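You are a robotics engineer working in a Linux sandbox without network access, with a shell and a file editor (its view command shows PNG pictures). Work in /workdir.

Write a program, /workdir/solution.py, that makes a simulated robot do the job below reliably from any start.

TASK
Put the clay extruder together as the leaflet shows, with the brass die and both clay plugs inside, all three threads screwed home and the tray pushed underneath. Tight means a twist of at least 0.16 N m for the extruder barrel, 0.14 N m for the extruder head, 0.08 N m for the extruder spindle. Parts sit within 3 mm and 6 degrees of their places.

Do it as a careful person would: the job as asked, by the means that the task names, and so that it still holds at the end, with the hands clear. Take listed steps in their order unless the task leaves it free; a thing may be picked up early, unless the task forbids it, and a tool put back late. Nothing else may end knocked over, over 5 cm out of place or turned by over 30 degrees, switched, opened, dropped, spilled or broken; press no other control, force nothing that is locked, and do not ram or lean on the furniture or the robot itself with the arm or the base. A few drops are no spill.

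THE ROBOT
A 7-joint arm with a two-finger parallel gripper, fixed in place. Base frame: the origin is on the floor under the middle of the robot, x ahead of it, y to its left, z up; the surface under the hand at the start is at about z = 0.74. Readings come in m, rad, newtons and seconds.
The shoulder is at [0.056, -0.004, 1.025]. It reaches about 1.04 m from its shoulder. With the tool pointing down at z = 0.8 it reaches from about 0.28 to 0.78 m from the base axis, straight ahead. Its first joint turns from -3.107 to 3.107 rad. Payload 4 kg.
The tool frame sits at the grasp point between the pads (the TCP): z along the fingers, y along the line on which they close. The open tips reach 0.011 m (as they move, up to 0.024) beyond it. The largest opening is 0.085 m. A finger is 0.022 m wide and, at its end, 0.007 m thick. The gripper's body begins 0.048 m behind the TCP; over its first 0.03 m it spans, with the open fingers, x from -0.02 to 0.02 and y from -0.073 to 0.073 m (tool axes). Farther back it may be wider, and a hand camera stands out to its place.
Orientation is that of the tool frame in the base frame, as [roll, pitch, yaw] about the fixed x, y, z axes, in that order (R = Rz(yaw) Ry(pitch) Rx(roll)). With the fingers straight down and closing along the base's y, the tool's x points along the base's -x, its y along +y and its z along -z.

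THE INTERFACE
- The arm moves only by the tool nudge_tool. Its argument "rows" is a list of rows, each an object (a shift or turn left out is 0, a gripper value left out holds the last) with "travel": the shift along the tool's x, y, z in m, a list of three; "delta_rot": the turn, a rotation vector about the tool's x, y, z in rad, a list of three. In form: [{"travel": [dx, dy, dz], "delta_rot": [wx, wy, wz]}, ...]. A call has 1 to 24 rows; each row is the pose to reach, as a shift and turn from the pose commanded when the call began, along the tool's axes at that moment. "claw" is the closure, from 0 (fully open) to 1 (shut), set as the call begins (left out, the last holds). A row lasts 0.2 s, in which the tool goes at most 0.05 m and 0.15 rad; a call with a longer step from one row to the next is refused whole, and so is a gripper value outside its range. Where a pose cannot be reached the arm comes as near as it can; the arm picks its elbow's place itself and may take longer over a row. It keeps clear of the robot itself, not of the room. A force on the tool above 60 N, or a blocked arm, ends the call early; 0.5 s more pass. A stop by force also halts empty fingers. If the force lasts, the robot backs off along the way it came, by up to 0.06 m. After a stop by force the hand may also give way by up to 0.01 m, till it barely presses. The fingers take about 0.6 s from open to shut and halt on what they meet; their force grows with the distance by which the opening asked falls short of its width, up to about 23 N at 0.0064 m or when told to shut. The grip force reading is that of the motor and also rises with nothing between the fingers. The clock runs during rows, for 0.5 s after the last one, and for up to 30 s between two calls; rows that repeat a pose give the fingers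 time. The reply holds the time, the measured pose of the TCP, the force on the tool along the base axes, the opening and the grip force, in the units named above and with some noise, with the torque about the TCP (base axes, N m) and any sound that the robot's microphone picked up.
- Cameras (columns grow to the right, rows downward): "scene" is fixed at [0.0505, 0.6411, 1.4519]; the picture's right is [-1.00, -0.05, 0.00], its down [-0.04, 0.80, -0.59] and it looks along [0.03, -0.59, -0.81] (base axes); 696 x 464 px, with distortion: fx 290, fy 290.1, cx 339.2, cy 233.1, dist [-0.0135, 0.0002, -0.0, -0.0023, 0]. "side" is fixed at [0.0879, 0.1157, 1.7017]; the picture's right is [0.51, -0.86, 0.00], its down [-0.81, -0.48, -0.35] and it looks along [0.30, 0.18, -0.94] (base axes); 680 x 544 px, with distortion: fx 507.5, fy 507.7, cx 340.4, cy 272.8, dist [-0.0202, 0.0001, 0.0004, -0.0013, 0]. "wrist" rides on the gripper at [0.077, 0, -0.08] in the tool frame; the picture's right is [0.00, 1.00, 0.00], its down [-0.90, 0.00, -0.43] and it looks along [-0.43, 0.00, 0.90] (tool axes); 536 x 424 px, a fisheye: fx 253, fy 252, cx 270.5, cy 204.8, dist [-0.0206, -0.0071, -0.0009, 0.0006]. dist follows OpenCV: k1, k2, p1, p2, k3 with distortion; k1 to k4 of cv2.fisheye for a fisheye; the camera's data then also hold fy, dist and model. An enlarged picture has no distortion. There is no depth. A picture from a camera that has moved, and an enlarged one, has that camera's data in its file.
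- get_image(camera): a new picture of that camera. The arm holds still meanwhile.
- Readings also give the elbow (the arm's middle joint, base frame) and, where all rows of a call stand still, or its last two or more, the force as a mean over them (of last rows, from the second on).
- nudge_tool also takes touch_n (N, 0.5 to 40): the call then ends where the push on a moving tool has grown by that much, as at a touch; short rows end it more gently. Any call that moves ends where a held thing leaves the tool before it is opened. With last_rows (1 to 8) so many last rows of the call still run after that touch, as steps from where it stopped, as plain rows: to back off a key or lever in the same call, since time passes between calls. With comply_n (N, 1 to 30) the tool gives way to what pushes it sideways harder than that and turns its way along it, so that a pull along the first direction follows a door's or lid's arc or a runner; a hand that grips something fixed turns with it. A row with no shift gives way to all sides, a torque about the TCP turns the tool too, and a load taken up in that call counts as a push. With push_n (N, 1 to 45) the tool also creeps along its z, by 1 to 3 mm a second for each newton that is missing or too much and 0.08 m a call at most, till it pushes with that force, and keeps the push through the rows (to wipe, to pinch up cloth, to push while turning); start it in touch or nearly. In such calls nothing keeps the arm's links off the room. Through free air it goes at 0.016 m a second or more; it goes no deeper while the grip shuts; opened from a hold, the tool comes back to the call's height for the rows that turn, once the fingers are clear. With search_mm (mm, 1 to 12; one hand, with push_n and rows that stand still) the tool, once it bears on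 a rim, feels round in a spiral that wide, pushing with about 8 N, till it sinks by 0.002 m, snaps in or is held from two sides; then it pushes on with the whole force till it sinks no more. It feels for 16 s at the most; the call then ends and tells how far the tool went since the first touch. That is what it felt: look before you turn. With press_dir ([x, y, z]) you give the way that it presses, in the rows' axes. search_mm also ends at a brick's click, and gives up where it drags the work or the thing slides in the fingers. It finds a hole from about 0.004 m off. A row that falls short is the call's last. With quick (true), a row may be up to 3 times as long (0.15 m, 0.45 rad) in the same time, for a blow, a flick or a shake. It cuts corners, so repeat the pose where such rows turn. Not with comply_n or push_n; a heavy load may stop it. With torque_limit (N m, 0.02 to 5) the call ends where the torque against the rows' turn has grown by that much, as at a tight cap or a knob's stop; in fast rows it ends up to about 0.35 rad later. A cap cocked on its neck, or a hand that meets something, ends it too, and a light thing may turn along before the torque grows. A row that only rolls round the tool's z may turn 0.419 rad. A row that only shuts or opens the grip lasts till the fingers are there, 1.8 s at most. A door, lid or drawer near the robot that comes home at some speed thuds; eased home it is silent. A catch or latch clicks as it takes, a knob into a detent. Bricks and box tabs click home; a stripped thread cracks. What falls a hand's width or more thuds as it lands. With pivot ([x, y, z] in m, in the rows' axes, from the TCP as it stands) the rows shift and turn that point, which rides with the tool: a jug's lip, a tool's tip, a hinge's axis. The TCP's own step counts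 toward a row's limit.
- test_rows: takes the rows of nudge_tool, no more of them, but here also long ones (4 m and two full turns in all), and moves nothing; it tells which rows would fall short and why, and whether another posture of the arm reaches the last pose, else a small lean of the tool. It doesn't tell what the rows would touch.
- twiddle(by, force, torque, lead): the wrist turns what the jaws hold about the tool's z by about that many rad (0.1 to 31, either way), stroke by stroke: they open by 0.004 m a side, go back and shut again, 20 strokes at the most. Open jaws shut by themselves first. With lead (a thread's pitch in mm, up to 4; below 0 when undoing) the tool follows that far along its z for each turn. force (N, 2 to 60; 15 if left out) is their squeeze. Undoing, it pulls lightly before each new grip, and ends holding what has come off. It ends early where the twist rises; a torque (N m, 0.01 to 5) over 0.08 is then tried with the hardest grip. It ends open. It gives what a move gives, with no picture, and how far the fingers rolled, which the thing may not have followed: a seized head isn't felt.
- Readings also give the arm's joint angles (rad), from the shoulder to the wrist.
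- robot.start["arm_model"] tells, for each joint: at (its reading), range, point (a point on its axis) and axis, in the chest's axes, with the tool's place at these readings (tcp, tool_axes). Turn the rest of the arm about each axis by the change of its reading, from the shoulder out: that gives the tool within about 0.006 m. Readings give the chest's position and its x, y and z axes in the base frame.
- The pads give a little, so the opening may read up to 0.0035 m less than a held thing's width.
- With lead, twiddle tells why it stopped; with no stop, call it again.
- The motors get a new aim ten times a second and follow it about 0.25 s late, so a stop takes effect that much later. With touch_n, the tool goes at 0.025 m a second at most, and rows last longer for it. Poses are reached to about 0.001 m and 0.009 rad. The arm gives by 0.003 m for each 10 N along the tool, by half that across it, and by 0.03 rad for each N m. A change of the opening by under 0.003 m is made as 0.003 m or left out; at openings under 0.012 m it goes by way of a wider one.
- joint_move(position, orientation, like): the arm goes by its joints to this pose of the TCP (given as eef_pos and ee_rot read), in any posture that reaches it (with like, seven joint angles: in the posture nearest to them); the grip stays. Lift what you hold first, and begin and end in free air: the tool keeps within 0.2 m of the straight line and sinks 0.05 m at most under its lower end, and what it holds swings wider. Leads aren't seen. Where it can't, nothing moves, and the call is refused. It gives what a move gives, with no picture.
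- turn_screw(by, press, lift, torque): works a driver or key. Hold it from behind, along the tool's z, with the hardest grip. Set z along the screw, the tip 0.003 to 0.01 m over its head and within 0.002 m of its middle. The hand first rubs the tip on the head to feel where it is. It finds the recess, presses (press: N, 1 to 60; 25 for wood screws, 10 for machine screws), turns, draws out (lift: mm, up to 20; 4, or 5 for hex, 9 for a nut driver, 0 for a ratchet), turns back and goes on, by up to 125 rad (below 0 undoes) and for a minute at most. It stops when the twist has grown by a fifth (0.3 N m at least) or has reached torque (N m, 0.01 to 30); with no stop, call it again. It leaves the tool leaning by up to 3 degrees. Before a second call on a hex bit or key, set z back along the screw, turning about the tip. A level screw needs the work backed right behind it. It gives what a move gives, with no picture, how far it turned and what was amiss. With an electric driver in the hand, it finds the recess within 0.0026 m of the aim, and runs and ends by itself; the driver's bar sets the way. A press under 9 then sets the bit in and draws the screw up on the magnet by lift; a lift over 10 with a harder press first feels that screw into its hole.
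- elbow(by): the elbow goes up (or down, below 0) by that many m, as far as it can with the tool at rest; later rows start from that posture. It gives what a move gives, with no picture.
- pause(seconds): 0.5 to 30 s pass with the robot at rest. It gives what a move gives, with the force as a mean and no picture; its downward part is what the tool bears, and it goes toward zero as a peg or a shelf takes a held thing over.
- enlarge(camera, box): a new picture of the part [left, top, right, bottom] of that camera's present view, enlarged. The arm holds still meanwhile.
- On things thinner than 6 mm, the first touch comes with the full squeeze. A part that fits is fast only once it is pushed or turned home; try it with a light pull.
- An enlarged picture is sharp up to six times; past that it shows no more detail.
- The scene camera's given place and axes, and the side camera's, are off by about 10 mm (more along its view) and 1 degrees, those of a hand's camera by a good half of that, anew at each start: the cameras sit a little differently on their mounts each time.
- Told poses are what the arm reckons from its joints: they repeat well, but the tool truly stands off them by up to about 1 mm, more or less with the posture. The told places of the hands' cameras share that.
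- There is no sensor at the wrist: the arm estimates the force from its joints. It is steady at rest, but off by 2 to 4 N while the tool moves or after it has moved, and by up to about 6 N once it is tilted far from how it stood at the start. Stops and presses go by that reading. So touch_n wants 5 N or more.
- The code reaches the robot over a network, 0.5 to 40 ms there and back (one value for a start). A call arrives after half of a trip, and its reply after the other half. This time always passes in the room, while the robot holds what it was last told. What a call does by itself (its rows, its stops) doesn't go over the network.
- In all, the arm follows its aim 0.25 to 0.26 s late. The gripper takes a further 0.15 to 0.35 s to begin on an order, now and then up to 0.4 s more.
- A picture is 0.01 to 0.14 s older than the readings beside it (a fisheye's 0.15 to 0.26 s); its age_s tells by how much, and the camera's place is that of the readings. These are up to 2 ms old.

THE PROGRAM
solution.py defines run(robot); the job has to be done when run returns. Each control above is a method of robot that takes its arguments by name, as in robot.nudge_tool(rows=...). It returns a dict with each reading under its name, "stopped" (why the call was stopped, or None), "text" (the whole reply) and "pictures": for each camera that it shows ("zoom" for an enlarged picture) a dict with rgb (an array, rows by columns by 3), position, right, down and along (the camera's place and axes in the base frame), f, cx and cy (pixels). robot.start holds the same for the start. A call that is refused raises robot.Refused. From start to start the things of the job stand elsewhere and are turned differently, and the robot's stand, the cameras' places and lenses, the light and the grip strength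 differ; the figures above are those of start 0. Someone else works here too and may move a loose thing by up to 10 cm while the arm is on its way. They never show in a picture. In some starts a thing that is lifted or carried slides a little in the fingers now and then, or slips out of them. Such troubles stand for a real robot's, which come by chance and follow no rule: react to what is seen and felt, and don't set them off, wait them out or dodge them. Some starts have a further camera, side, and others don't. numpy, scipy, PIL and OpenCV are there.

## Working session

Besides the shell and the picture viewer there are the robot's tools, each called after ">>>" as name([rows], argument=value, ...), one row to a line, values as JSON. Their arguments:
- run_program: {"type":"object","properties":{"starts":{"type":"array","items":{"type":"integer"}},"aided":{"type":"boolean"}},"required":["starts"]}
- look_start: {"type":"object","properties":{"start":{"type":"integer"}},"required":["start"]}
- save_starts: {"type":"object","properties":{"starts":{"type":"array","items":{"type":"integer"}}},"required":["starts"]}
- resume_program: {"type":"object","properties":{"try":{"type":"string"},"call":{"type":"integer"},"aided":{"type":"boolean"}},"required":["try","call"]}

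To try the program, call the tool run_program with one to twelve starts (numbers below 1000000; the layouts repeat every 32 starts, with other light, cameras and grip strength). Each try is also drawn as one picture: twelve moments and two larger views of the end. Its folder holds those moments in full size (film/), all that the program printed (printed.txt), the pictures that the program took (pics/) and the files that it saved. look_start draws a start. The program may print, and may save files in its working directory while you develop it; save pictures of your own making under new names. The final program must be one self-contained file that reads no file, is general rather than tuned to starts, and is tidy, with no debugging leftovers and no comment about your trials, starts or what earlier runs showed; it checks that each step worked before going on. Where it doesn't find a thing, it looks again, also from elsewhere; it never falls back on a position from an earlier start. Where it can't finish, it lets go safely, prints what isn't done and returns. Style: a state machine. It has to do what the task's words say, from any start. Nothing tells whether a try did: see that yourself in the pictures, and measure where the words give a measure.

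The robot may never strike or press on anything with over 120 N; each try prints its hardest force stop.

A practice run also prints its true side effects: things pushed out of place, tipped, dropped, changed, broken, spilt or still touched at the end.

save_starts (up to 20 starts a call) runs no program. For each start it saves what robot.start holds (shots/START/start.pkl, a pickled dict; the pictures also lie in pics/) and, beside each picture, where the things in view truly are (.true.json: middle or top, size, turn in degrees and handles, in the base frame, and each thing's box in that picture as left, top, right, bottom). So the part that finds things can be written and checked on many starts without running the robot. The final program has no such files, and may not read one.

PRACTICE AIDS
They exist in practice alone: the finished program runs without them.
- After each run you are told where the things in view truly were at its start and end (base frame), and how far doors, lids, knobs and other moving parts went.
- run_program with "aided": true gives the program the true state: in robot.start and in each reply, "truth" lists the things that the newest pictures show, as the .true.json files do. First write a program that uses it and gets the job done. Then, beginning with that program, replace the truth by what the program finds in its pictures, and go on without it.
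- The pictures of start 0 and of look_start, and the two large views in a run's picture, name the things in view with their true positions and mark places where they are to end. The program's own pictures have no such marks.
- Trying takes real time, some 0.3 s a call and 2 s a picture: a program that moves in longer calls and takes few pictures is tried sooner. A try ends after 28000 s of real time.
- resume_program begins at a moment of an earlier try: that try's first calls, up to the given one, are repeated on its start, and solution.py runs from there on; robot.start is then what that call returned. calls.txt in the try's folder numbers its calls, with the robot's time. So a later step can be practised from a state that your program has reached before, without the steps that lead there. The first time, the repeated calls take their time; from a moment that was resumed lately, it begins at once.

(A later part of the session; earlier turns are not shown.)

```bash
cd /workdir && cat src/60_work.py src/70_job.py
```

```text
# ---------------------------------------------------------------- handling

class Handler(Worker):
    """Picks things up, keeps track of how they lie in the hand, and sets them down."""
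    TOUCH = 7.0

    def __init__(self, robot):
        super().__init__(robot)
        self.taken_at = None

    def creep(self, goal, step=2 * MM):
        """Moves slowly toward the goal. Tells whether something was touched on the way."""
        stopped = self.arm.move(goal, step=step, touch_n=self.TOUCH)
        if self.held and not self.is_holding():
            raise Setback(f"the {self.held.name} slipped out of the fingers")
        return bool(stopped)

    def is_holding(self):
        spare = 6 * MM if self.held.shape is SPINDLE else 2.5 * MM
        return max(self.grip.width - 4 * MM, 0.6 * MM) < self.arm.width < self.grip.width + spare

    def grasp(self, thing, grip, tool):
        """Goes to the thing, sees where exactly it lies, and shuts the fingers on it."""
        arm = self.arm
        if thing.shape is not SPINDLE:
            thing.pose = tool @ grip.hold
        arm.set_opening(grip.opening)
        self.travel(backed(tool, self.planner.BACK))
        view = self.camera.close_up(thing.centre, 1.2 * thing.shape.size + 0.02)
        fit = fit_shape(thing.shape, view, [thing.pose], grid(8 * MM), spread([4, 4, 1], [3, 3, 4]),
                        self.scene.near(thing.centre, thing))
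        log('take', thing.name, 'lean', round(grip.lean / DEG), round(fit.support, 2), (fit.pose.outer(thing.shape.middle) - thing.centre) * 1000, 'tilt', round(thing.tilt / DEG, 1), round(angle_between(fit.pose.z, UP) / DEG, 1))
        if fit.support < 0.28:
            raise Setback(f"the {thing.name} is no longer where it was")
        tool = fit.pose @ thing.pose.inverse() @ tool
        thing.pose = fit.pose
        arm.move(backed(tool, 0.04))
        if self.creep(tool, 5 * MM) and np.linalg.norm(arm.pose.p - tool.p) > 2.5 * MM:
            raise Setback(f"the fingers met something on their way to the {thing.name}")
        arm.set_opening(0)
        self.taken_at, hold = arm.pose, arm.pose.inverse() @ thing.pose
        self.hold(thing, Grip(hold.shifted([0, grip.hold.p[1] - hold.p[1], 0]), grip.width))
        if not self.is_holding():
            self.hold(None)
            raise Setback(f"the fingers did not close on the {thing.name} as they should")

    def take(self, thing, grip, tool):
        self.grasp(thing, grip, tool)
        if self.arm.move(self.arm.pose.shifted(self.planner.LIFT * UP), step=0.012):
            raise Setback(f"lifting the {thing.name} was stopped: {self.arm.stopped}")
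        self.measure_hold()

    def measure_hold(self):
        """Sees how the held thing lies; it may have slid or turned between the pads."""
        shape, tool, guess = self.held.shape, self.arm.pose, self.held_pose()
        if not self.is_holding():
            raise Setback(f"the {self.held.name} slipped out of the fingers")
        view = self.camera.close_up(guess.outer(shape.middle), 1.2 * shape.size + 0.01)
        view.load = []
        spins = [guess @ spun(angle * DEG) for angle in (range(-30, 30, 5) if shape is SPINDLE else [0])]
        fit = fit_shape(shape, view, spins, grid(2 * MM, tool.x, tool.z),
                        spread([2, 1, 1], [1.5, 2, 1.5], tool.R))
        pads = tool.p + (fingertip(self.grip.width) - 8 * MM) * tool.z
        turned = [nudged(fit.pose, np.r_[np.zeros(3), tool.y * angle * DEG], pads)
                  for angle in range(-28, 29, 4)]
        slid = fit_shape(shape, view, turned, grid(9 * MM, tool.x, tool.z),
                         spread([4, 1, 4], [1.5, 5, 1.5], tool.R), tries=6)
        log('hold', self.held.name, round(fit.support, 2), round(fit.merit), round(slid.support, 2), round(slid.merit), *(np.round(np.r_[tool.R.T @ (f.pose.outer(shape.middle) - guess.outer(shape.middle)) * 1000, tool.R.T @ np.cross(guess.z, f.pose.z) / DEG], 1) for f in (fit, slid)))
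        if slid.merit > fit.merit + 8:
            fit = slid
        if fit.support < 0.25:
            raise Setback(f"the {self.held.name} cannot be made out in the hand")
        self.hold(self.held, Grip(tool.inverse() @ fit.pose, self.grip.width))
        self.held.pose = fit.pose

    def let_go(self):
        """Opens the hand and draws it back."""
        if self.held:
            self.held.pose = self.held_pose()
            self.hold(None)
        self.arm.set_opening(max(self.grip.opening, self.arm.width + 6 * MM))
        self.draw_back()

    def draw_back(self):
        kinematics = self.arm.kinematics
        inward = -heading(bearing(self.arm.pose.p - self.base))
        self.arm.move(backed(self.arm.pose, 0.025), step=0.015)
        for pull in (0, 0.02):
            goal = backed(self.arm.aim, 0.035).shifted(pull * inward)
            if kinematics.slack(kinematics.solve(goal)) > 0:
                self.arm.move(goal)
                return

    def set_down(self):
        """Lays the held thing in a free place, or else back where it was taken."""
        tool = self.planner.berth(self.held, self.grip, self.held.kind.set_downs) or self.taken_at
        self.travel(tool.shifted(0.025 * UP))
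        self.creep(tool.shifted(-2 * MM * UP), 3 * MM)
        self.let_go()

    def sighting_pose(self, tool, top):
        """A pose near that of the tool from which the hand and its load leave the top in view."""
        room, points = self.scene.room(self.held), top.points[::len(top.points) // 150]
        points = points[points[:, 2] > top.points[:, 2].max() - 0.065]

        def merit(pose):
            if not self.planner.ease(room, [(pose, self.arm.width)]) or self.clearance(room, pose) < 8 * MM:
                return -1.0
            share = Outlook(self.camera, pose).shows(points).mean()
            return min(share, 0.45) - np.linalg.norm(pose.p - tool.p)

        steps = np.arange(-4, 5) * 0.045
        log('share', Outlook(self.camera, tool).shows(points).mean())
        if merit(tool) > 0.3:
            return tool
        return max((tool.shifted(shift) for shift in product(steps, steps, [0.0])), key=merit)

    def sight(self, view, top, *beside):
        """The stand's pose as it appears from here, by one part of the stack; None if that is not seen."""
        hiders = [(thing.shape, thing.pose) for thing in [*self.scene.fixed(), *beside]
                  if thing.kind is not top.kind]
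        spins = range(0, top.kind.period, 5) or [0]
        fit = fit_shape(top.shape, view, [top.pose @ spun(angle * DEG) for angle in spins], grid(5 * MM),
                        spread([3, 3, 0.7], [0.3, 0.3, 2]), hiders)
        crown = top.shape.height * UP
        shift = fit.pose.outer(crown) - top.pose.outer(crown)
        log('sight', top.name, round(fit.support, 2), round(fit.merit), np.round(shift * 1000, 1))
        if fit.support < 0.33 or np.linalg.norm(shift) > 8 * MM:
            return None
        if top.shape is STAND:
            return levelled(fit.pose).shifted(shift[2] * UP)
        return self.scene.stand.shifted(shift)

    def slide_stand(self, shift):
        """Draws the stand over the table by its neck, or by the barrel once that is on."""
        arm, scene, planner = self.arm, self.scene, self.planner
        height, inset, leans = (95, 12, (45, 60, 75)) if len(scene.stack) > 1 else (62, 3, (0, 12, 24, 36))
        room, rated = scene.room(), []
        for lean, spin in product(either_way(*leans), range(0, 360, 15)):
            grip = pinch_grip(height * MM * UP, 44 * MM, inset * MM, lean * DEG, spin * DEG, lean / 12 * MM)
            tool = scene.stand @ grip.hold.inverse()
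            reach = planner.ease(room, [(tool, grip.opening), (backed(tool, 0.05), grip.opening)])
            slack = arm.kinematics.slack(arm.kinematics.solve(tool.shifted(shift)))
            rated.append((reach * (slack > 0.1), tool, grip))
        ease, tool, grip = max(rated, key=lambda entry: entry[0])
        if not ease:
            raise Setback("the hand cannot get at the stand")
        self.hold(None, grip)
        arm.set_opening(grip.opening)
        self.travel(backed(tool, 0.05))
        if self.creep(tool, 5 * MM):
            raise Setback("the fingers met something on their way to the stand")
        arm.set_opening(0)
        if abs(arm.width - grip.width) < 3 * MM:
            start = arm.pose
            arm.move(start.shifted(shift), step=4 * MM)
            scene.stand = scene.stand.shifted((arm.pose.p - start.p) * [1, 1, 0])
        self.let_go()
        self.confirm_stand()


# ---------------------------------------------------------------- the job

@dataclass(frozen=True)
class Step:
    """A part and the heights (mm over the table) of its foot as it goes in."""
    name: str
    entry: float            # where it meets the stack
    engaged: float          # below which it may be let go
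    rest: float             # where it stops by itself
    seat: float             # where it belongs
    torque: float = 0       # N m that screw it home, with a margin
    purchase: float = 0     # how far over its foot the fingertips stay for that
    pitch: float = 1.5

    kind = property(lambda self: KINDS[self.name])
    drops_in = property(lambda self: self.entry - self.rest > 20)


STEPS = [Step("die", 64, 61.5, 59.8, 59.8),
         Step("barrel", 74, 65, 58.5, 54, 0.26, 62),
         Step("plug", 142, 138, 74, 74),
         Step("plug", 142, 138, 97, 97),
         Step("piston", 142, 138, 120, 120),
         Step("head", 142, 138.5, 136.5, 132, 0.23, 0),
         Step("spindle", 158, 156.3, 154.5, 144, 0.14, 48, 2.5),
         Step("tray", 16, 10, 10, 10)]
TRAY_OUT = -103             # mm along the tunnel, of the tray's middle: before the mouth,
TRAY_HOME = -23             # and against the back wall


class State(Enum):
    SURVEY = "survey"
    FETCH = "fetch"
    REARRANGE = "rearrange"
    DRAW_STAND = "draw_stand"
    INSERT = "insert"
    REGRIP = "regrip"
    SCREW = "screw"
    CHECK = "check"
    SLIDE_TRAY = "slide_tray"
    REGRIP_TRAY = "regrip_tray"
    SEAT_TRAY = "seat_tray"
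    CHECK_TRAY = "check_tray"
    RECOVER = "recover"
    FINISH = "finish"
    DONE = "done"


class Assembly:
    """The state machine. Each state is a method that returns the next state."""
    MOST_SETBACKS = 10      # in one step
    MOST_STATES = 60        # in one step
    GRACE = 1.3             # mm by which a part that is in may seem to stand too high
    STROKES = 6.9           # rad that a part is turned before the hand is centred anew
    STROKE_START = 1.2      # the last joint's angle that leaves room for full strokes

    def __init__(self, robot):
        self.robot = robot
        self.hand = Handler(robot)
        self.arm, self.scene, self.planner = self.hand.arm, self.hand.scene, self.hand.planner
        self.steps = list(STEPS)
        self.surveys = self.setbacks = self.doubts = self.states = 0
        self.offered = False        # whether the step's part may be on the stand already
        self.foot = 0.0             # its height there, in mm
        self.tight = False          # whether it has been screwed till the twist rose
        self.seen = None            # the stand's pose as it appears from the hand's present place
        self.tray = None

    step = property(lambda self: self.steps[0])

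    def run(self):
        state = State.SURVEY
        while state is not State.DONE:
            log('==', state.name, self.steps[0].name if self.steps else '')
            try:
                following = getattr(self, state.value)()
            except (Setback, self.robot.Refused, ValueError) as trouble:
                print(f"{state.value}: {trouble}")
                log('SETBACK', trouble)
                self.setbacks += 1
                following = State.DONE if state is State.FINISH else State.RECOVER
            self.states += 1
            spent = self.setbacks > self.MOST_SETBACKS or self.states > self.MOST_STATES
            state = State.FINISH if spent and following is not State.DONE else following
        print("Not done: " + ", ".join(step.name for step in self.steps) if self.steps
              else "The extruder is assembled.")

    def next_step(self):
        step = self.steps.pop(0)
        if self.steps:
            self.scene.stack.append((step.kind, step.seat))
        self.setbacks = self.doubts = self.states = 0
        self.offered = self.tight = False
        return State.FETCH if self.steps else State.FINISH

    def doubt(self, check):
        """The part was not seen in its place: looks once more from another side, then on the table."""
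        self.doubts += 1
        self.offered = self.doubts % 2 == 1
        return check if self.offered else State.SURVEY

    def goals(self, short=0):
        """The poses at which the step's part may be let go, or those so many mm short of them."""
        if self.step.kind.shape is TRAY:
            return [self.scene.on_stand(self.step.rest, TRAY_HOME - short)]
        return all_round(self.scene.on_stand(self.step.entry - 3 + short))

    def survey(self):
        wanted = [step.name for step in self.steps]
        for _ in range(2):
            self.hand.survey(wanted, self.surveys)
            self.surveys += 1
            if all(len(self.scene.all(name)) >= wanted.count(name) for name in wanted):
                break
        return State.FETCH

    def fetch(self):
        things = self.scene.all(self.step.name)
        if not things:
            self.offered = self.doubts > 0
            raise Setback(f"the {self.step.name} is not to be seen")
        if self.steps[1:] and self.planner.stand_shift() is not None:
            return State.DRAW_STAND
        for thing in things:
            pick = self.planner.direct_pick(thing, self.goals())
            if pick:
                self.hand.take(thing, *pick)
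                self.offered = True
                return State.SLIDE_TRAY if thing.shape is TRAY else State.INSERT
        return State.REARRANGE

    def rearrange(self):
        for thing in self.scene.all(self.step.name):
            pick = self.planner.roundabout_pick(thing)
            if pick:
                self.hand.take(thing, *pick)
                self.hand.set_down()
                return State.SURVEY
        self.offered = self.doubts > 0
        raise Setback(f"the hand cannot get at the {self.step.name}")

    def draw_stand(self):
        self.hand.slide_stand(self.planner.stand_shift())
        return State.FETCH

    def hover(self, lift, top):
        """Brings the held part near its goal, sighting the top of the stack on the way."""
        hand, step = self.hand, self.step
        point, size = top.pose.outer(0.8 * top.shape.height * UP), 0.19 if top.shape is STAND else 0.09
        for _ in range(3):
            grip = hand.grip
            ease, tool = self.planner.best_tool(self.scene.room(hand.held), self.goals(3), grip,
                                                self.STROKE_START if step.torque else 0.0)
            if not ease:
                raise Setback(f"the {step.name} cannot be brought to its place as it is held")
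            tool = tool.shifted(lift)
            aside = hand.sighting_pose(tool, top)
            hand.travel(aside)
            self.seen = hand.sight(hand.camera.close_up(point, size), top)
            if self.seen is None:
                raise Setback("the stand is not where it was")
            if aside is not tool:
                hand.travel(tool)
            hand.measure_hold()
            if angle_between(hand.grip.hold.z, grip.hold.z) < 4 * DEG:
                return
        raise Setback(f"the {step.name} keeps turning in the fingers")

    def insert(self):
        hand, arm, step = self.hand, self.arm, self.step
        self.hover(0.03 * UP, self.scene.top())
        self.seen = self.seen.at_height(TABLE_Z)
        room, part = self.scene.room(hand.held), hand.held_pose()
        upright = Pose(self.seen.p, swing(part.z, UP) @ part.R)

        def tool_at(foot):
            return upright.shifted(foot * MM * UP) @ hand.grip.hold.inverse()

        def foot():
            return self.seen.inner(hand.held_pose().p)[2] / MM

        lowest = step.entry - 10 if step.drops_in else step.rest - 3
        while lowest < step.engaged - 1 and min(room.gap(tool_at(lowest), width) for width in
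                                                (hand.grip.width, hand.grip.opening)) < 1 * MM:
            lowest += 1
        arm.settle(tool_at(step.entry + 4))
        if hand.creep(tool_at(lowest)) and foot() > step.engaged:
            log('first stop', foot())
            hand.creep(tool_at(lowest))
        log('insert', step.name, 'foot', foot(), 'lowest', lowest)
        if foot() > step.engaged + self.GRACE:
            arm.follow([arm.aim] * 3, push_n=8, search_mm=4, press_dir=(arm.aim.R.T @ -UP).tolist())
            log('searched', 'foot', foot(), arm.stopped)
        self.foot = foot()
        if not hand.is_holding():
            raise Setback(f"the {step.name} slipped out of the fingers")
        if self.foot > step.engaged + self.GRACE:
            arm.move(tool_at(step.entry + 30), step=0.01)
            raise Setback(f"the {step.name} did not go in")
        self.scene.forget(hand.held)
        if step.torque and angle_between(arm.pose.z, -UP) < 3 * DEG:
            return State.SCREW
        hand.let_go()
        return State.CHECK

    def screwing_pose(self, side):
        """The upright hand round the step's part, with its camera toward the side."""
        height = (self.foot + self.step.purchase) * MM + fingertip(self.hand.grip.width)
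        return Pose.of(self.seen.p + height * UP, -UP, side)

    def regrip(self):
        hand, arm, step = self.hand, self.arm, self.step
        part = Thing(step.kind, self.scene.on_stand(self.foot))
        hand.hold(None, grips(step.kind)[0])
        self.seen = self.scene.stand
        side = heading(bearing(self.seen.p - hand.base) + self.STROKE_START)
        arm.set_opening(hand.grip.opening)
        with self.scene.including(part):
            hand.travel(backed(self.screwing_pose(side), 0.045))
        self.seen = hand.sight(hand.camera.close_up(part.centre, 1.3 * part.shape.size), part)
        if self.seen is None:
            raise Setback(f"the {step.name} is not where it was")
        if hand.creep(self.screwing_pose(side), 5 * MM):
            raise Setback(f"the fingers met something on their way to the {step.name}")
        arm.settle(self.screwing_pose(side))
        if self.tight:
            arm.call("twiddle", by=-2.2, lead=-step.pitch, torque=2 * step.torque)
        if self.tight or self.foot > step.rest + 1.5:
            arm.set_opening(0)
            hand.creep(arm.aim.shifted(-7 * MM * UP))
        return State.SCREW

    def screw(self):
        hand, arm, step = self.hand, self.arm, self.step
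        hand.hold(None)
        side, self.foot = arm.pose.x, min(self.foot, step.rest)
        sink = step.pitch * self.STROKES / (2 * np.pi)
        for _ in range(int((step.rest - step.seat) / sink) + 4):
            roll = arm.joints[6]
            arm.call("twiddle", by=self.STROKES, lead=step.pitch, torque=step.torque)
            drift = (arm.pose.p - self.seen.p) * [1, 1, 0]
            if np.linalg.norm(drift) > 4 * MM:      # the hand has followed the loose stand
                self.seen, self.scene.stand = self.seen.shifted(drift), self.scene.stand.shifted(drift)
            if arm.stopped:
                break
            self.foot = max(step.seat, self.foot - sink)
            start = self.screwing_pose(side)
            arm.sweep([start @ spun((roll - arm.joints[6]) / 2), start])
            arm.elbow_up()
            arm.settle(start)
        self.tight = "twist" in (arm.stopped or "")
        hand.let_go()
        arm.elbow_up()
        if not self.tight:
            raise Setback(f"the {step.name} did not come tight")
        return State.CHECK

    def fit_on_stack(self, view, stand, feet):
        """The best fit of the step's part on the stand's axis, with its foot near one of these heights."""
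        kind = self.step.kind
        guesses = [stand.shifted(foot * MM * UP) @ spun(angle * DEG)
                   for foot in feet for angle in range(0, kind.period, 5) or [0]]
        stack = [(thing.shape, thing.pose.shifted(stand.p - self.scene.stand.p))
                 for thing in self.scene.fixed() if thing.shape is not PLUG]
        fits = [fit_shape(kind.shape, view, guesses, grid(reach), spread([0.8, 0.8, 3], [1, 1, 4]), stack)
                for reach in (0, 1.6 * MM)]
        return max(fits, key=lambda fit: fit.merit)

    def check(self):
        """Measures how high the step's part sits on the stack."""
        hand, step, scene = self.hand, self.step, self.scene
        part = Thing(step.kind, scene.on_stand(step.rest))
        self.arm.set_opening(Arm.OPENING)
        sides = np.roll((0, 60, -60), self.setbacks + self.doubts)
        if step.drops_in:
            point, size = scene.on_stand(step.entry - 15).p, 0.07
            looks = product(sides, ((0, 8), (12, 4), (24, 16), (30, 28)), (0.18,))
        else:
            point, size = part.centre - 0.015 * UP, 0.17 if step.seat < 100 else 0.13
            looks = product(sides, ((0, 38), (45, 5), (30, -10), (22, -15)), (0.24, 0.3))
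        with scene.including(part):
            hand.take_viewpoint(point, looks)
        view = hand.camera.close_up(point, size)
        seen = hand.sight(view, scene.top(), part)
        if seen is None:
            raise Setback("the stand is not where it was")
        scene.stand = levelled(seen)
        fit = self.fit_on_stack(view, seen, np.arange(step.seat, step.rest + 9, 2))
        least = 0.33
        if step.drops_in:
            least = max(0.6, self.fit_on_stack(view, seen, [step.seat - PLUG.height / MM]).support)
        self.foot = seen.inner(fit.pose.p)[2] / MM
        log('check', step.name, round(fit.support, 2), round(fit.merit), 'foot', round(self.foot, 2), 'seat', step.seat, 'tilt', round(angle_between(fit.pose.z, UP) / DEG, 1), np.round(seen.inner(fit.pose.p)[:2] * 1000, 1), 'least', round(least, 2))
        play = 11 if part.shape is PLUG else 3
        if fit.support < least or self.foot < step.seat - play:
            return self.doubt(State.CHECK)
        if step.torque:
            return self.next_step() if self.tight and self.foot < step.seat + 1.8 else State.REGRIP
        if self.foot > step.seat + play:
            raise Setback(f"the {step.name} sits too high")
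        return self.next_step()

    def tray_pose(self, depth, height):
        """The tool's pose with the held tray at that place before or in the tunnel."""
        return self.seen @ Pose(np.array([0, depth, height]) * MM) @ self.hand.grip.hold.inverse()

    def slide_tray(self):
        hand, step = self.hand, self.step
        self.hover((TRAY_OUT - TRAY_HOME + 3) * MM * self.scene.stand.y + 0.028 * UP, self.scene.fixed()[0])
        if (hand.creep(self.tray_pose(TRAY_OUT, step.entry), 5 * MM)
                or hand.creep(self.tray_pose(TRAY_HOME - 8, step.entry - 1), 4 * MM)):
            log('tray stop', self.seen.inner(hand.held_pose().p) * 1000)
            self.arm.move(self.tray_pose(TRAY_OUT, step.entry + 1), step=0.01)
            raise Setback("the tray met something on its way into the tunnel")
        self.scene.forget(hand.held)
        return State.SEAT_TRAY

    def seat_tray(self):
        """Pushes the held tray against the back wall and lets it down."""
        hand, arm, step = self.hand, self.arm, self.step
        arm.settle(self.tray_pose(TRAY_HOME - 4, step.seat + 2))
        hand.creep(self.tray_pose(TRAY_HOME + 2, step.seat + 2), 1 * MM)
        log('seated', self.seen.inner(hand.held_pose().p) * 1000, arm.stopped)
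        hand.creep(arm.pose.shifted(-2 * MM * UP), 1 * MM)
        hand.let_go()
        return State.CHECK_TRAY

    def check_tray(self):
        hand, scene = self.hand, self.scene
        point = scene.on_stand(30, -60).p
        stack = [(thing.shape, thing.pose) for thing in scene.fixed()]
        looks = product(np.roll((0, 60, -60), self.doubts), ((10, 5), (20, 15), (30, 22), (35, 10)), (0.3, 0.36))
        hand.take_viewpoint(point, looks, stack[1:])
        view = hand.camera.close_up(point, 0.19)
        stand = fit_shape(STAND, view, [scene.stand], grid(8 * MM), spread([4, 4, 0.5], [0.3, 0.3, 2]),
                          stack[1:])
        guesses = [stand.pose @ Pose(np.array([0, depth, self.step.seat]) * MM)
                   for depth in range(TRAY_HOME, -70, -4)]
        fit = fit_shape(TRAY, view, guesses, grid(4 * MM), spread([3, 3, 0.5], [0.5, 0.5, 3]), stack)
        miss = stand.pose.inner(fit.pose.p)[:2] / MM - [0, TRAY_HOME]
        log('tray', round(stand.support, 2), (stand.pose.p - scene.stand.p) * 1000, round(fit.support, 2), 'miss', miss, 'yaw', wrap(bearing(fit.pose.x) - bearing(stand.pose.x)) / DEG)
        if min(stand.support, fit.support) < 0.4:
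            return self.doubt(State.CHECK_TRAY)
        scene.stand, self.tray = levelled(stand.pose), Thing(self.step.kind, fit.pose)
        return self.next_step() if np.linalg.norm(miss) < 2.2 else State.REGRIP_TRAY

    def regrip_tray(self):
        """Takes hold of the tray where it lies in the tunnel."""
        room, checked = self.scene.room(), self.tray.centre
        ease, tool, grip = max(((*self.planner.best_tool(room, [self.tray.pose], grip), grip)
                                for grip in grips(self.step.kind)), key=lambda pick: pick[0] - pick[2].cost)
        if not ease:
            raise Setback("the hand cannot get at the tray in the tunnel")
        with self.scene.including(self.tray):
            self.hand.grasp(self.tray, grip, tool)
        self.seen = self.scene.stand.shifted(self.tray.centre - checked)
        return State.SEAT_TRAY

    def recover(self):
        hand, arm = self.hand, self.arm
        arm.call("pause", seconds=1.5)
        if hand.held and hand.is_holding():
            if self.offered and self.setbacks % 3:
                hand.confirm_stand()
                return State.SLIDE_TRAY if hand.held.shape is TRAY else State.INSERT
            hand.set_down()
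            self.offered = False
        else:
            hand.hold(None)
            if arm.pose.p[2] < TABLE_Z + 0.25:
                arm.set_opening(max(arm.width + 6 * MM, 0.012))
                hand.draw_back()
            if self.setbacks % 4 == 0:
                hand.reset_posture()
        arm.elbow_up()
        if not self.offered:
            return State.SURVEY
        hand.confirm_stand()
        return State.CHECK_TRAY if self.step.kind.shape is TRAY else State.CHECK

    def finish(self):
        """Leaves the hand empty and high above the table."""
        hand = self.hand
        if hand.held and hand.is_holding():
            hand.set_down()
        hand.hold(None)
        hand.travel(hand.perch())
        return State.DONE


def run(robot):
    Assembly(robot).run()
```

>>> run_program(starts=[364,365,366,367,368,369,370,371,372,373,374,376])

```text
start 364: the program ran to its end; ended at 837 s after 352 calls; force stops 0; side effects: none; picture: runs/025_start364/film.png
truly, at the start (base frame, m): clay extruder stand middle [0.491, 0.354, 0.772], turned -51.0 degrees; brass twig die middle [0.181, 0.373, 0.752], turned -25.0 degrees; grey clay plug middle [0.339, 0.532, 0.763], turned -7.0 degrees; grey clay plug middle [0.279, 0.491, 0.763], turned 138.0 degrees; extruder piston middle [0.333, 0.412, 0.764], turned 22.0 degrees; yellow catch tray middle [0.739, 0.103, 0.762], turned -45.0 degrees; extruder barrel middle [0.573, 0.093, 0.777], turned 87.0 degrees; extruder head middle [0.672, -0.084, 0.761], turned 48.0 degrees; extruder spindle middle [0.619, 0.166, 0.785], turned -45.0 degrees; extruder ware board middle [0.668, 0.117, 0.761], turned -45.0 degrees
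truly, at the end (base frame, m): clay extruder stand middle [0.491, 0.354, 0.772], turned -51.0 degrees; brass twig die middle [0.491, 0.354, 0.807], turned 156.0 degrees; grey clay plug middle [0.491, 0.354, 0.825], turned -26.0 degrees; grey clay plug middle [0.491, 0.355, 0.848], turned 118.0 degrees; extruder piston middle [0.49, 0.354, 0.872], turned -3.0 degrees; yellow catch tray middle [0.473, 0.341, 0.761], turned 129.0 degrees; extruder barrel middle [0.491, 0.354, 0.838], turned -66.0 degrees; extruder head middle [0.491, 0.354, 0.885], turned -135.0 degrees; extruder spindle middle [0.491, 0.354, 0.918], turned 25.0 degrees; red star die middle [0.283, 0.368, 0.759], turned -42.0 degrees; die ware board middle [0.292, 0.506, 0.746], turned -42.0 degrees
The extruder is assembled.

start 365: the program ran to its end; ended at 702 s after 285 calls; force stops 0; side effects: none; picture: runs/025_start365/film.png
truly, at the start (base frame, m): clay extruder stand middle [0.547, 0.384, 0.772], turned -44.0 degrees; brass twig die middle [0.418, 0.276, 0.747], turned -16.0 degrees; grey clay plug middle [0.487, 0.563, 0.763], turned 174.0 degrees; grey clay plug middle [0.312, 0.523, 0.763], turned 140.0 degrees; extruder piston middle [0.331, 0.305, 0.752], turned 16.0 degrees; yellow catch tray middle [0.769, 0.128, 0.762], turned -49.0 degrees; extruder barrel middle [0.655, 0.353, 0.765], turned 117.0 degrees; extruder head middle [0.631, 0.072, 0.765], turned -76.0 degrees; extruder spindle middle [0.654, 0.2, 0.785], turned -49.0 degrees; red star die middle [0.319, 0.399, 0.759], turned -40.0 degrees; blue ribbon die middle [0.189, 0.509, 0.759], turned -40.0 degrees; die ware board middle [0.325, 0.538, 0.746], turned -40.0 degrees
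truly, at the end (base frame, m): clay extruder stand middle [0.546, 0.384, 0.772], turned -44.0 degrees; brass twig die middle [0.546, 0.385, 0.807], turned -16.0 degrees; grey clay plug middle [0.547, 0.386, 0.848], turned 164.0 degrees; grey clay plug middle [0.545, 0.385, 0.825], turned 103.0 degrees; extruder piston middle [0.546, 0.385, 0.872], turned -15.0 degrees; yellow catch tray middle [0.531, 0.368, 0.761], turned -45.0 degrees; extruder barrel middle [0.546, 0.384, 0.838], turned 79.0 degrees; extruder head middle [0.546, 0.384, 0.885], turned 58.0 degrees; extruder spindle middle [0.546, 0.384, 0.918], turned -29.0 degrees; red star die middle [0.319, 0.399, 0.759], turned -40.0 degrees
The extruder is assembled.

start 366: the program ran to its end; ended at 775 s after 338 calls; force stops 0; side effects: none; picture: runs/025_start366/film.png
truly, at the start (base frame, m): clay extruder stand middle [0.448, 0.527, 0.772], turned -48.0 degrees; brass twig die middle [0.446, 0.711, 0.759], turned -68.0 degrees; grey clay plug middle [0.287, 0.726, 0.763], turned 21.0 degrees; grey clay plug middle [0.231, 0.669, 0.763], turned 136.0 degrees; extruder piston middle [0.258, 0.426, 0.752], turned 108.0 degrees; yellow catch tray middle [0.704, 0.279, 0.762], turned -45.0 degrees; extruder barrel middle [0.367, 0.307, 0.766], turned -118.0 degrees; extruder head middle [0.557, 0.44, 0.76], turned -137.0 degrees; extruder spindle middle [0.583, 0.343, 0.785], turned -45.0 degrees; red star die middle [0.23, 0.545, 0.759], turned -44.0 degrees; blue ribbon die middle [0.107, 0.663, 0.759], turned -44.0 degrees; die ware board middle [0.245, 0.684, 0.746], turned -44.0 degrees
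truly, at the end (base frame, m): clay extruder stand middle [0.448, 0.527, 0.772], turned -48.0 degrees; brass twig die middle [0.448, 0.526, 0.807], turned -79.0 degrees; grey clay plug middle [0.448, 0.526, 0.848], turned -5.0 degrees; grey clay plug middle [0.448, 0.528, 0.825], turned 114.0 degrees; extruder piston middle [0.448, 0.526, 0.872], turned 103.0 degrees; yellow catch tray middle [0.432, 0.512, 0.761], turned 132.0 degrees; extruder barrel middle [0.448, 0.527, 0.838], turned -56.0 degrees; extruder head middle [0.448, 0.527, 0.885], turned -135.0 degrees; extruder spindle middle [0.448, 0.527, 0.918], turned -17.0 degrees; red star die middle [0.23, 0.545, 0.759], turned -44.0 degrees
The extruder is assembled.

start 367: the program ran to its end; ended at 720 s after 283 calls; force stops 0; side effects: none; picture: runs/025_start367/film.png
truly, at the start (base frame, m): clay extruder stand middle [0.566, 0.403, 0.772], turned -33.0 degrees; brass twig die middle [0.471, 0.523, 0.754], turned -165.0 degrees; grey clay plug middle [0.416, 0.263, 0.751], turned 140.0 degrees; grey clay plug middle [0.336, 0.59, 0.763], turned 137.0 degrees; extruder piston middle [0.259, 0.624, 0.764], turned 27.0 degrees; yellow catch tray middle [0.81, 0.161, 0.762], turned -48.0 degrees; extruder barrel middle [0.745, 0.306, 0.777], turned 101.0 degrees; extruder head middle [0.642, 0.132, 0.765], turned 56.0 degrees; extruder spindle middle [0.693, 0.231, 0.785], turned -48.0 degrees; red star die middle [0.336, 0.466, 0.759], turned -43.0 degrees; extruder ware board middle [0.74, 0.179, 0.761], turned -48.0 degrees
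truly, at the end (base frame, m): clay extruder stand middle [0.566, 0.403, 0.772], turned -33.0 degrees; brass twig die middle [0.566, 0.403, 0.807], turned 96.0 degrees; grey clay plug middle [0.564, 0.404, 0.848], turned 152.0 degrees; grey clay plug middle [0.566, 0.403, 0.825], turned 119.0 degrees; extruder piston middle [0.566, 0.404, 0.872], turned 11.0 degrees; yellow catch tray middle [0.554, 0.384, 0.761], turned -33.0 degrees; extruder barrel middle [0.566, 0.403, 0.838], turned -56.0 degrees; extruder head middle [0.566, 0.403, 0.885], turned -101.0 degrees; extruder spindle middle [0.566, 0.403, 0.918], turned -34.0 degrees; red star die middle [0.336, 0.466, 0.759], turned -43.0 degrees
The extruder is assembled.

start 368: the program ran to its end; ended at 790 s after 339 calls; force stops 0; side effects: none; picture: runs/025_start368/film.png
truly, at the start (base frame, m): clay extruder stand middle [0.445, 0.481, 0.772], turned -48.0 degrees; brass twig die middle [0.298, 0.356, 0.747], turned 70.0 degrees; grey clay plug middle [0.041, 0.586, 0.757], turned 106.0 degrees; grey clay plug middle [0.198, 0.655, 0.763], turned 139.0 degrees; extruder piston middle [0.311, 0.548, 0.752], turned -2.0 degrees; yellow catch tray middle [0.656, 0.235, 0.762], turned -42.0 degrees; extruder barrel middle [0.336, 0.316, 0.766], turned 114.0 degrees; extruder head middle [0.659, 0.378, 0.765], turned 111.0 degrees; extruder spindle middle [0.533, 0.293, 0.785], turned -42.0 degrees; extruder ware board middle [0.585, 0.246, 0.761], turned -42.0 degrees
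truly, at the end (base frame, m): clay extruder stand middle [0.445, 0.481, 0.772], turned -48.0 degrees; brass twig die middle [0.445, 0.481, 0.807], turned 7.0 degrees; grey clay plug middle [0.444, 0.481, 0.848], turned 6.0 degrees; grey clay plug middle [0.446, 0.482, 0.825], turned 120.0 degrees; extruder piston middle [0.445, 0.481, 0.872], turned -73.0 degrees; yellow catch tray middle [0.428, 0.465, 0.761], turned 132.0 degrees; extruder barrel middle [0.445, 0.481, 0.838], turned -10.0 degrees; extruder head middle [0.445, 0.481, 0.885], turned -134.0 degrees; extruder spindle middle [0.445, 0.481, 0.918], turned 70.0 degrees; extruder ware board middle [0.585, 0.246, 0.761], turned -42.0 degrees; red star die middle [0.204, 0.531, 0.759], turned -41.0 degrees
slide_tray: the arm was stopped on its way: stopped in row 10: the held thing left the tool; the commanded pose is now the measured one
The extruder is assembled.

start 369: the program ran to its end; ended at 798 s after 356 calls; force stops 0; side effects: none; picture: runs/025_start369/film.png
truly, at the start (base frame, m): clay extruder stand middle [0.436, 0.42, 0.772], turned -56.0 degrees; brass twig die middle [0.282, 0.542, 0.759], turned -93.0 degrees; grey clay plug middle [0.172, 0.368, 0.751], turned 89.0 degrees; grey clay plug middle [0.19, 0.572, 0.763], turned 138.0 degrees; extruder piston middle [0.301, 0.641, 0.764], turned 2.0 degrees; yellow catch tray middle [0.667, 0.166, 0.762], turned -46.0 degrees; extruder barrel middle [0.388, 0.275, 0.766], turned 114.0 degrees; extruder head middle [0.465, 0.07, 0.761], turned -120.0 degrees; extruder spindle middle [0.548, 0.232, 0.785], turned -46.0 degrees; red star die middle [0.193, 0.448, 0.759], turned -42.0 degrees; blue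 ribbon die middle [0.067, 0.562, 0.759], turned -42.0 degrees; die ware board middle [0.204, 0.586, 0.746], turned -42.0 degrees
truly, at the end (base frame, m): clay extruder stand middle [0.436, 0.42, 0.772], turned -56.0 degrees; brass twig die middle [0.436, 0.419, 0.807], turned -105.0 degrees; grey clay plug middle [0.435, 0.42, 0.848], turned 86.0 degrees; grey clay plug middle [0.436, 0.42, 0.825], turned 105.0 degrees; extruder piston middle [0.436, 0.42, 0.872], turned -32.0 degrees; yellow catch tray middle [0.418, 0.406, 0.761], turned 124.0 degrees; extruder barrel middle [0.436, 0.42, 0.838], turned -93.0 degrees; extruder head middle [0.436, 0.42, 0.885], turned 151.0 degrees; extruder spindle middle [0.436, 0.42, 0.918], turned 34.0 degrees; red star die middle [0.193, 0.448, 0.759], turned -42.0 degrees
insert: the arm was stopped on its way: stopped in row 5: the held thing left the tool; the commanded pose is now the measured one
The extruder is assembled.

start 370: the program ran to its end; ended at 728 s after 293 calls; force stops 0; side effects: none; picture: runs/025_start370/film.png
truly, at the start (base frame, m): clay extruder stand middle [0.448, 0.344, 0.772], turned -40.0 degrees; brass twig die middle [0.301, 0.371, 0.747], turned -134.0 degrees; grey clay plug middle [0.326, 0.469, 0.763], turned -178.0 degrees; grey clay plug middle [0.194, 0.491, 0.763], turned 135.0 degrees; extruder piston middle [0.28, 0.3, 0.752], turned 45.0 degrees; yellow catch tray middle [0.658, 0.102, 0.762], turned -44.0 degrees; extruder barrel middle [0.591, 0.217, 0.777], turned -115.0 degrees; extruder head middle [0.522, 0.03, 0.765], turned 24.0 degrees; extruder spindle middle [0.537, 0.165, 0.785], turned -44.0 degrees; extruder ware board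 middle [0.587, 0.116, 0.761], turned -44.0 degrees
truly, at the end (base frame, m): clay extruder stand middle [0.448, 0.344, 0.772], turned -40.0 degrees; brass twig die middle [0.448, 0.345, 0.807], turned 141.0 degrees; grey clay plug middle [0.448, 0.345, 0.848], turned 162.0 degrees; grey clay plug middle [0.449, 0.344, 0.825], turned 76.0 degrees; extruder piston middle [0.448, 0.344, 0.872], turned 16.0 degrees; yellow catch tray middle [0.434, 0.327, 0.761], turned 140.0 degrees; extruder barrel middle [0.448, 0.344, 0.838], turned 155.0 degrees; extruder head middle [0.448, 0.344, 0.885], turned 103.0 degrees; extruder spindle middle [0.448, 0.344, 0.918], turned 19.0 degrees; red star die middle [0.191, 0.368, 0.759], turned -45.0 degrees; extruder ware board middle [0.587, 0.116, 0.761], turned -44.0 degrees; die ware board middle [0.209, 0.506, 0.746], turned -45.0 degrees
The extruder is assembled.

start 371: the program ran to its end; ended at 924 s after 417 calls; force stops 0; side effects: none; picture: runs/025_start371/film.png
truly, at the start (base frame, m): clay extruder stand middle [0.515, 0.424, 0.772], turned -49.0 degrees; brass twig die middle [0.332, 0.626, 0.759], turned -35.0 degrees; grey clay plug middle [0.225, 0.508, 0.763], turned -31.0 degrees; grey clay plug middle [0.27, 0.567, 0.763], turned 136.0 degrees; extruder piston middle [0.387, 0.255, 0.752], turned 137.0 degrees; yellow catch tray middle [0.734, 0.18, 0.762], turned -44.0 degrees; extruder barrel middle [0.621, 0.025, 0.777], turned 127.0 degrees; extruder head middle [0.531, 0.208, 0.765], turned -100.0 degrees; extruder spindle middle [0.613, 0.241, 0.785], turned -44.0 degrees; blue ribbon die middle [0.147, 0.561, 0.759], turned -44.0 degrees; red star die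 middle [0.269, 0.443, 0.759], turned -44.0 degrees; die ware board middle [0.284, 0.581, 0.746], turned -44.0 degrees
truly, at the end (base frame, m): clay extruder stand middle [0.515, 0.424, 0.772], turned -49.0 degrees; brass twig die middle [0.515, 0.424, 0.807], turned -145.0 degrees; grey clay plug middle [0.515, 0.423, 0.825], turned -53.0 degrees; grey clay plug middle [0.515, 0.424, 0.848], turned 97.0 degrees; extruder piston middle [0.515, 0.424, 0.872], turned 134.0 degrees; yellow catch tray middle [0.499, 0.409, 0.761], turned 131.0 degrees; extruder barrel middle [0.515, 0.424, 0.838], turned -78.0 degrees; extruder head middle [0.515, 0.424, 0.885], turned 14.0 degrees; extruder spindle middle [0.515, 0.424, 0.918], turned -1.0 degrees; red star die middle [0.269, 0.443, 0.759], turned -44.0 degrees
fetch: the fingers did not close on the die as they should
insert: the arm was stopped on its way: stopped in row 7: the held thing left the tool; the commanded pose is now the measured one
fetch: lifting the die was stopped: stopped in row 5: the held thing left the tool; the commanded pose is now the measured one
The extruder is assembled.

start 372: the program ran to its end; ended at 664 s after 269 calls; force stops 0; side effects: none; picture: runs/025_start372/film.png
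truly, at the start (base frame, m): clay extruder stand middle [0.525, 0.389, 0.772], turned -41.0 degrees; brass twig die middle [0.542, 0.533, 0.747], turned 54.0 degrees; grey clay plug middle [0.375, 0.408, 0.757], turned 125.0 degrees; grey clay plug middle [0.292, 0.541, 0.763], turned 139.0 degrees; extruder piston middle [0.387, 0.567, 0.764], turned 124.0 degrees; yellow catch tray middle [0.774, 0.138, 0.762], turned -45.0 degrees; extruder barrel middle [0.612, 0.327, 0.765], turned 116.0 degrees; extruder head middle [0.623, 0.064, 0.765], turned 5.0 degrees; extruder spindle middle [0.654, 0.202, 0.785], turned -45.0 degrees; red star die middle [0.298, 0.417, 0.759], turned -41.0 degrees; blue ribbon die middle [0.169, 0.528, 0.759], turned -41.0 degrees; die ware board middle [0.305, 0.556, 0.746], turned -41.0 degrees
truly, at the end (base frame, m): clay extruder stand middle [0.525, 0.389, 0.772], turned -41.0 degrees; brass twig die middle [0.525, 0.39, 0.807], turned 12.0 degrees; grey clay plug middle [0.525, 0.39, 0.848], turned 18.0 degrees; grey clay plug middle [0.524, 0.389, 0.825], turned 109.0 degrees; extruder piston middle [0.525, 0.39, 0.872], turned 99.0 degrees; yellow catch tray middle [0.51, 0.372, 0.761], turned -41.0 degrees; extruder barrel middle [0.525, 0.389, 0.838], turned 39.0 degrees; extruder head middle [0.525, 0.389, 0.885], turned 126.0 degrees; extruder spindle middle [0.525, 0.389, 0.918], turned 18.0 degrees; red star die middle [0.298, 0.417, 0.759], turned -41.0 degrees
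The extruder is assembled.

start 373: the program ran to its end; ended at 760 s after 319 calls; force stops 0; side effects: none; picture: runs/025_start373/film.png
truly, at the start (base frame, m): clay extruder stand middle [0.585, 0.491, 0.772], turned -48.0 degrees; brass twig die middle [0.283, 0.484, 0.75], turned -40.0 degrees; grey clay plug middle [0.412, 0.453, 0.751], turned 82.0 degrees; grey clay plug middle [0.345, 0.64, 0.763], turned 136.0 degrees; extruder piston middle [0.432, 0.34, 0.752], turned 96.0 degrees; yellow catch tray middle [0.8, 0.242, 0.762], turned -49.0 degrees; extruder barrel middle [0.691, 0.186, 0.777], turned -62.0 degrees; extruder head middle [0.622, 0.279, 0.765], turned 57.0 degrees; extruder spindle middle [0.685, 0.314, 0.785], turned -49.0 degrees
truly, at the end (base frame, m): clay extruder stand middle [0.545, 0.45, 0.772], turned -49.0 degrees; brass twig die middle [0.545, 0.45, 0.807], turned -41.0 degrees; grey clay plug middle [0.544, 0.45, 0.825], turned 108.0 degrees; grey clay plug middle [0.545, 0.449, 0.848], turned 101.0 degrees; extruder piston middle [0.545, 0.451, 0.872], turned -151.0 degrees; yellow catch tray middle [0.527, 0.435, 0.761], turned -49.0 degrees; extruder barrel middle [0.545, 0.45, 0.838], turned -74.0 degrees; extruder head middle [0.545, 0.45, 0.885], turned 158.0 degrees; extruder spindle middle [0.545, 0.45, 0.918], turned -33.0 degrees; red star die middle [0.344, 0.516, 0.759], turned -44.0 degrees
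The extruder is assembled.

start 374: the program ran to its end; ended at 926 s after 407 calls; force stops 0; side effects: none; picture: runs/025_start374/film.png
truly, at the start (base frame, m): clay extruder stand middle [0.56, 0.384, 0.772], turned -27.0 degrees; brass twig die middle [0.408, 0.354, 0.747], turned 36.0 degrees; grey clay plug middle [0.494, 0.522, 0.757], turned -101.0 degrees; grey clay plug middle [0.299, 0.534, 0.763], turned 136.0 degrees; extruder piston middle [0.329, 0.63, 0.764], turned 79.0 degrees; yellow catch tray middle [0.766, 0.118, 0.762], turned -47.0 degrees; extruder barrel middle [0.816, 0.205, 0.777], turned 134.0 degrees; extruder head middle [0.458, 0.221, 0.753], turned 86.0 degrees; extruder spindle middle [0.648, 0.186, 0.785], turned -47.0 degrees; red star die middle [0.298, 0.411, 0.759], turned -44.0 degrees; extruder ware board middle [0.696, 0.135, 0.761], turned -47.0 degrees
truly, at the end (base frame, m): clay extruder stand middle [0.605, 0.383, 0.772], turned -27.0 degrees; brass twig die middle [0.605, 0.383, 0.807], turned 22.0 degrees; grey clay plug middle [0.606, 0.384, 0.848], turned 87.0 degrees; grey clay plug middle [0.606, 0.384, 0.825], turned 87.0 degrees; extruder piston middle [0.605, 0.383, 0.872], turned 38.0 degrees; yellow catch tray middle [0.595, 0.363, 0.761], turned -27.0 degrees; extruder barrel middle [0.605, 0.383, 0.838], turned 152.0 degrees; extruder head middle [0.605, 0.383, 0.885], turned -140.0 degrees; extruder spindle middle [0.605, 0.383, 0.918], turned -26.0 degrees; red star die middle [0.298, 0.411, 0.759], turned -44.0 degrees; extruder ware board middle [0.696, 0.135, 0.761], turned -47.0 degrees
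insert: the arm was stopped on its way: stopped in row 3: the held thing left the tool; the commanded pose is now the measured one
insert: the plug cannot be brought to its place as it is held
insert: the plug cannot be brought to its place as it is held
insert: the plug cannot be brought to its place as it is held
The extruder is assembled.

start 376: the program ran to its end; ended at 771 s after 328 calls; force stops 0; side effects: none; picture: runs/025_start376/film.png
truly, at the start (base frame, m): clay extruder stand middle [0.466, 0.529, 0.772], turned -42.0 degrees; brass twig die middle [0.188, 0.494, 0.755], turned 136.0 degrees; grey clay plug middle [0.296, 0.73, 0.763], turned -103.0 degrees; grey clay plug middle [0.241, 0.656, 0.763], turned 132.0 degrees; extruder piston middle [0.298, 0.432, 0.752], turned -163.0 degrees; yellow catch tray middle [0.705, 0.271, 0.762], turned -51.0 degrees; extruder barrel middle [0.356, 0.351, 0.766], turned 102.0 degrees; extruder head middle [0.719, 0.163, 0.76], turned 111.0 degrees; extruder spindle middle [0.591, 0.346, 0.785], turned -51.0 degrees; red star die middle [0.231, 0.533, 0.759], turned -48.0 degrees; blue ribbon die middle [0.117, 0.659, 0.759], turned -48.0 degrees
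truly, at the end (base frame, m): clay extruder stand middle [0.466, 0.529, 0.772], turned -42.0 degrees; brass twig die middle [0.465, 0.529, 0.807], turned 41.0 degrees; grey clay plug middle [0.466, 0.529, 0.848], turned -135.0 degrees; grey clay plug middle [0.465, 0.529, 0.825], turned 76.0 degrees; extruder piston middle [0.466, 0.528, 0.872], turned 62.0 degrees; yellow catch tray middle [0.451, 0.512, 0.761], turned -42.0 degrees; extruder barrel middle [0.466, 0.529, 0.838], turned -78.0 degrees; extruder head middle [0.466, 0.529, 0.885], turned -112.0 degrees; extruder spindle middle [0.466, 0.529, 0.918], turned -27.0 degrees; red star die middle [0.231, 0.533, 0.759], turned -48.0 degrees
The extruder is assembled.
```

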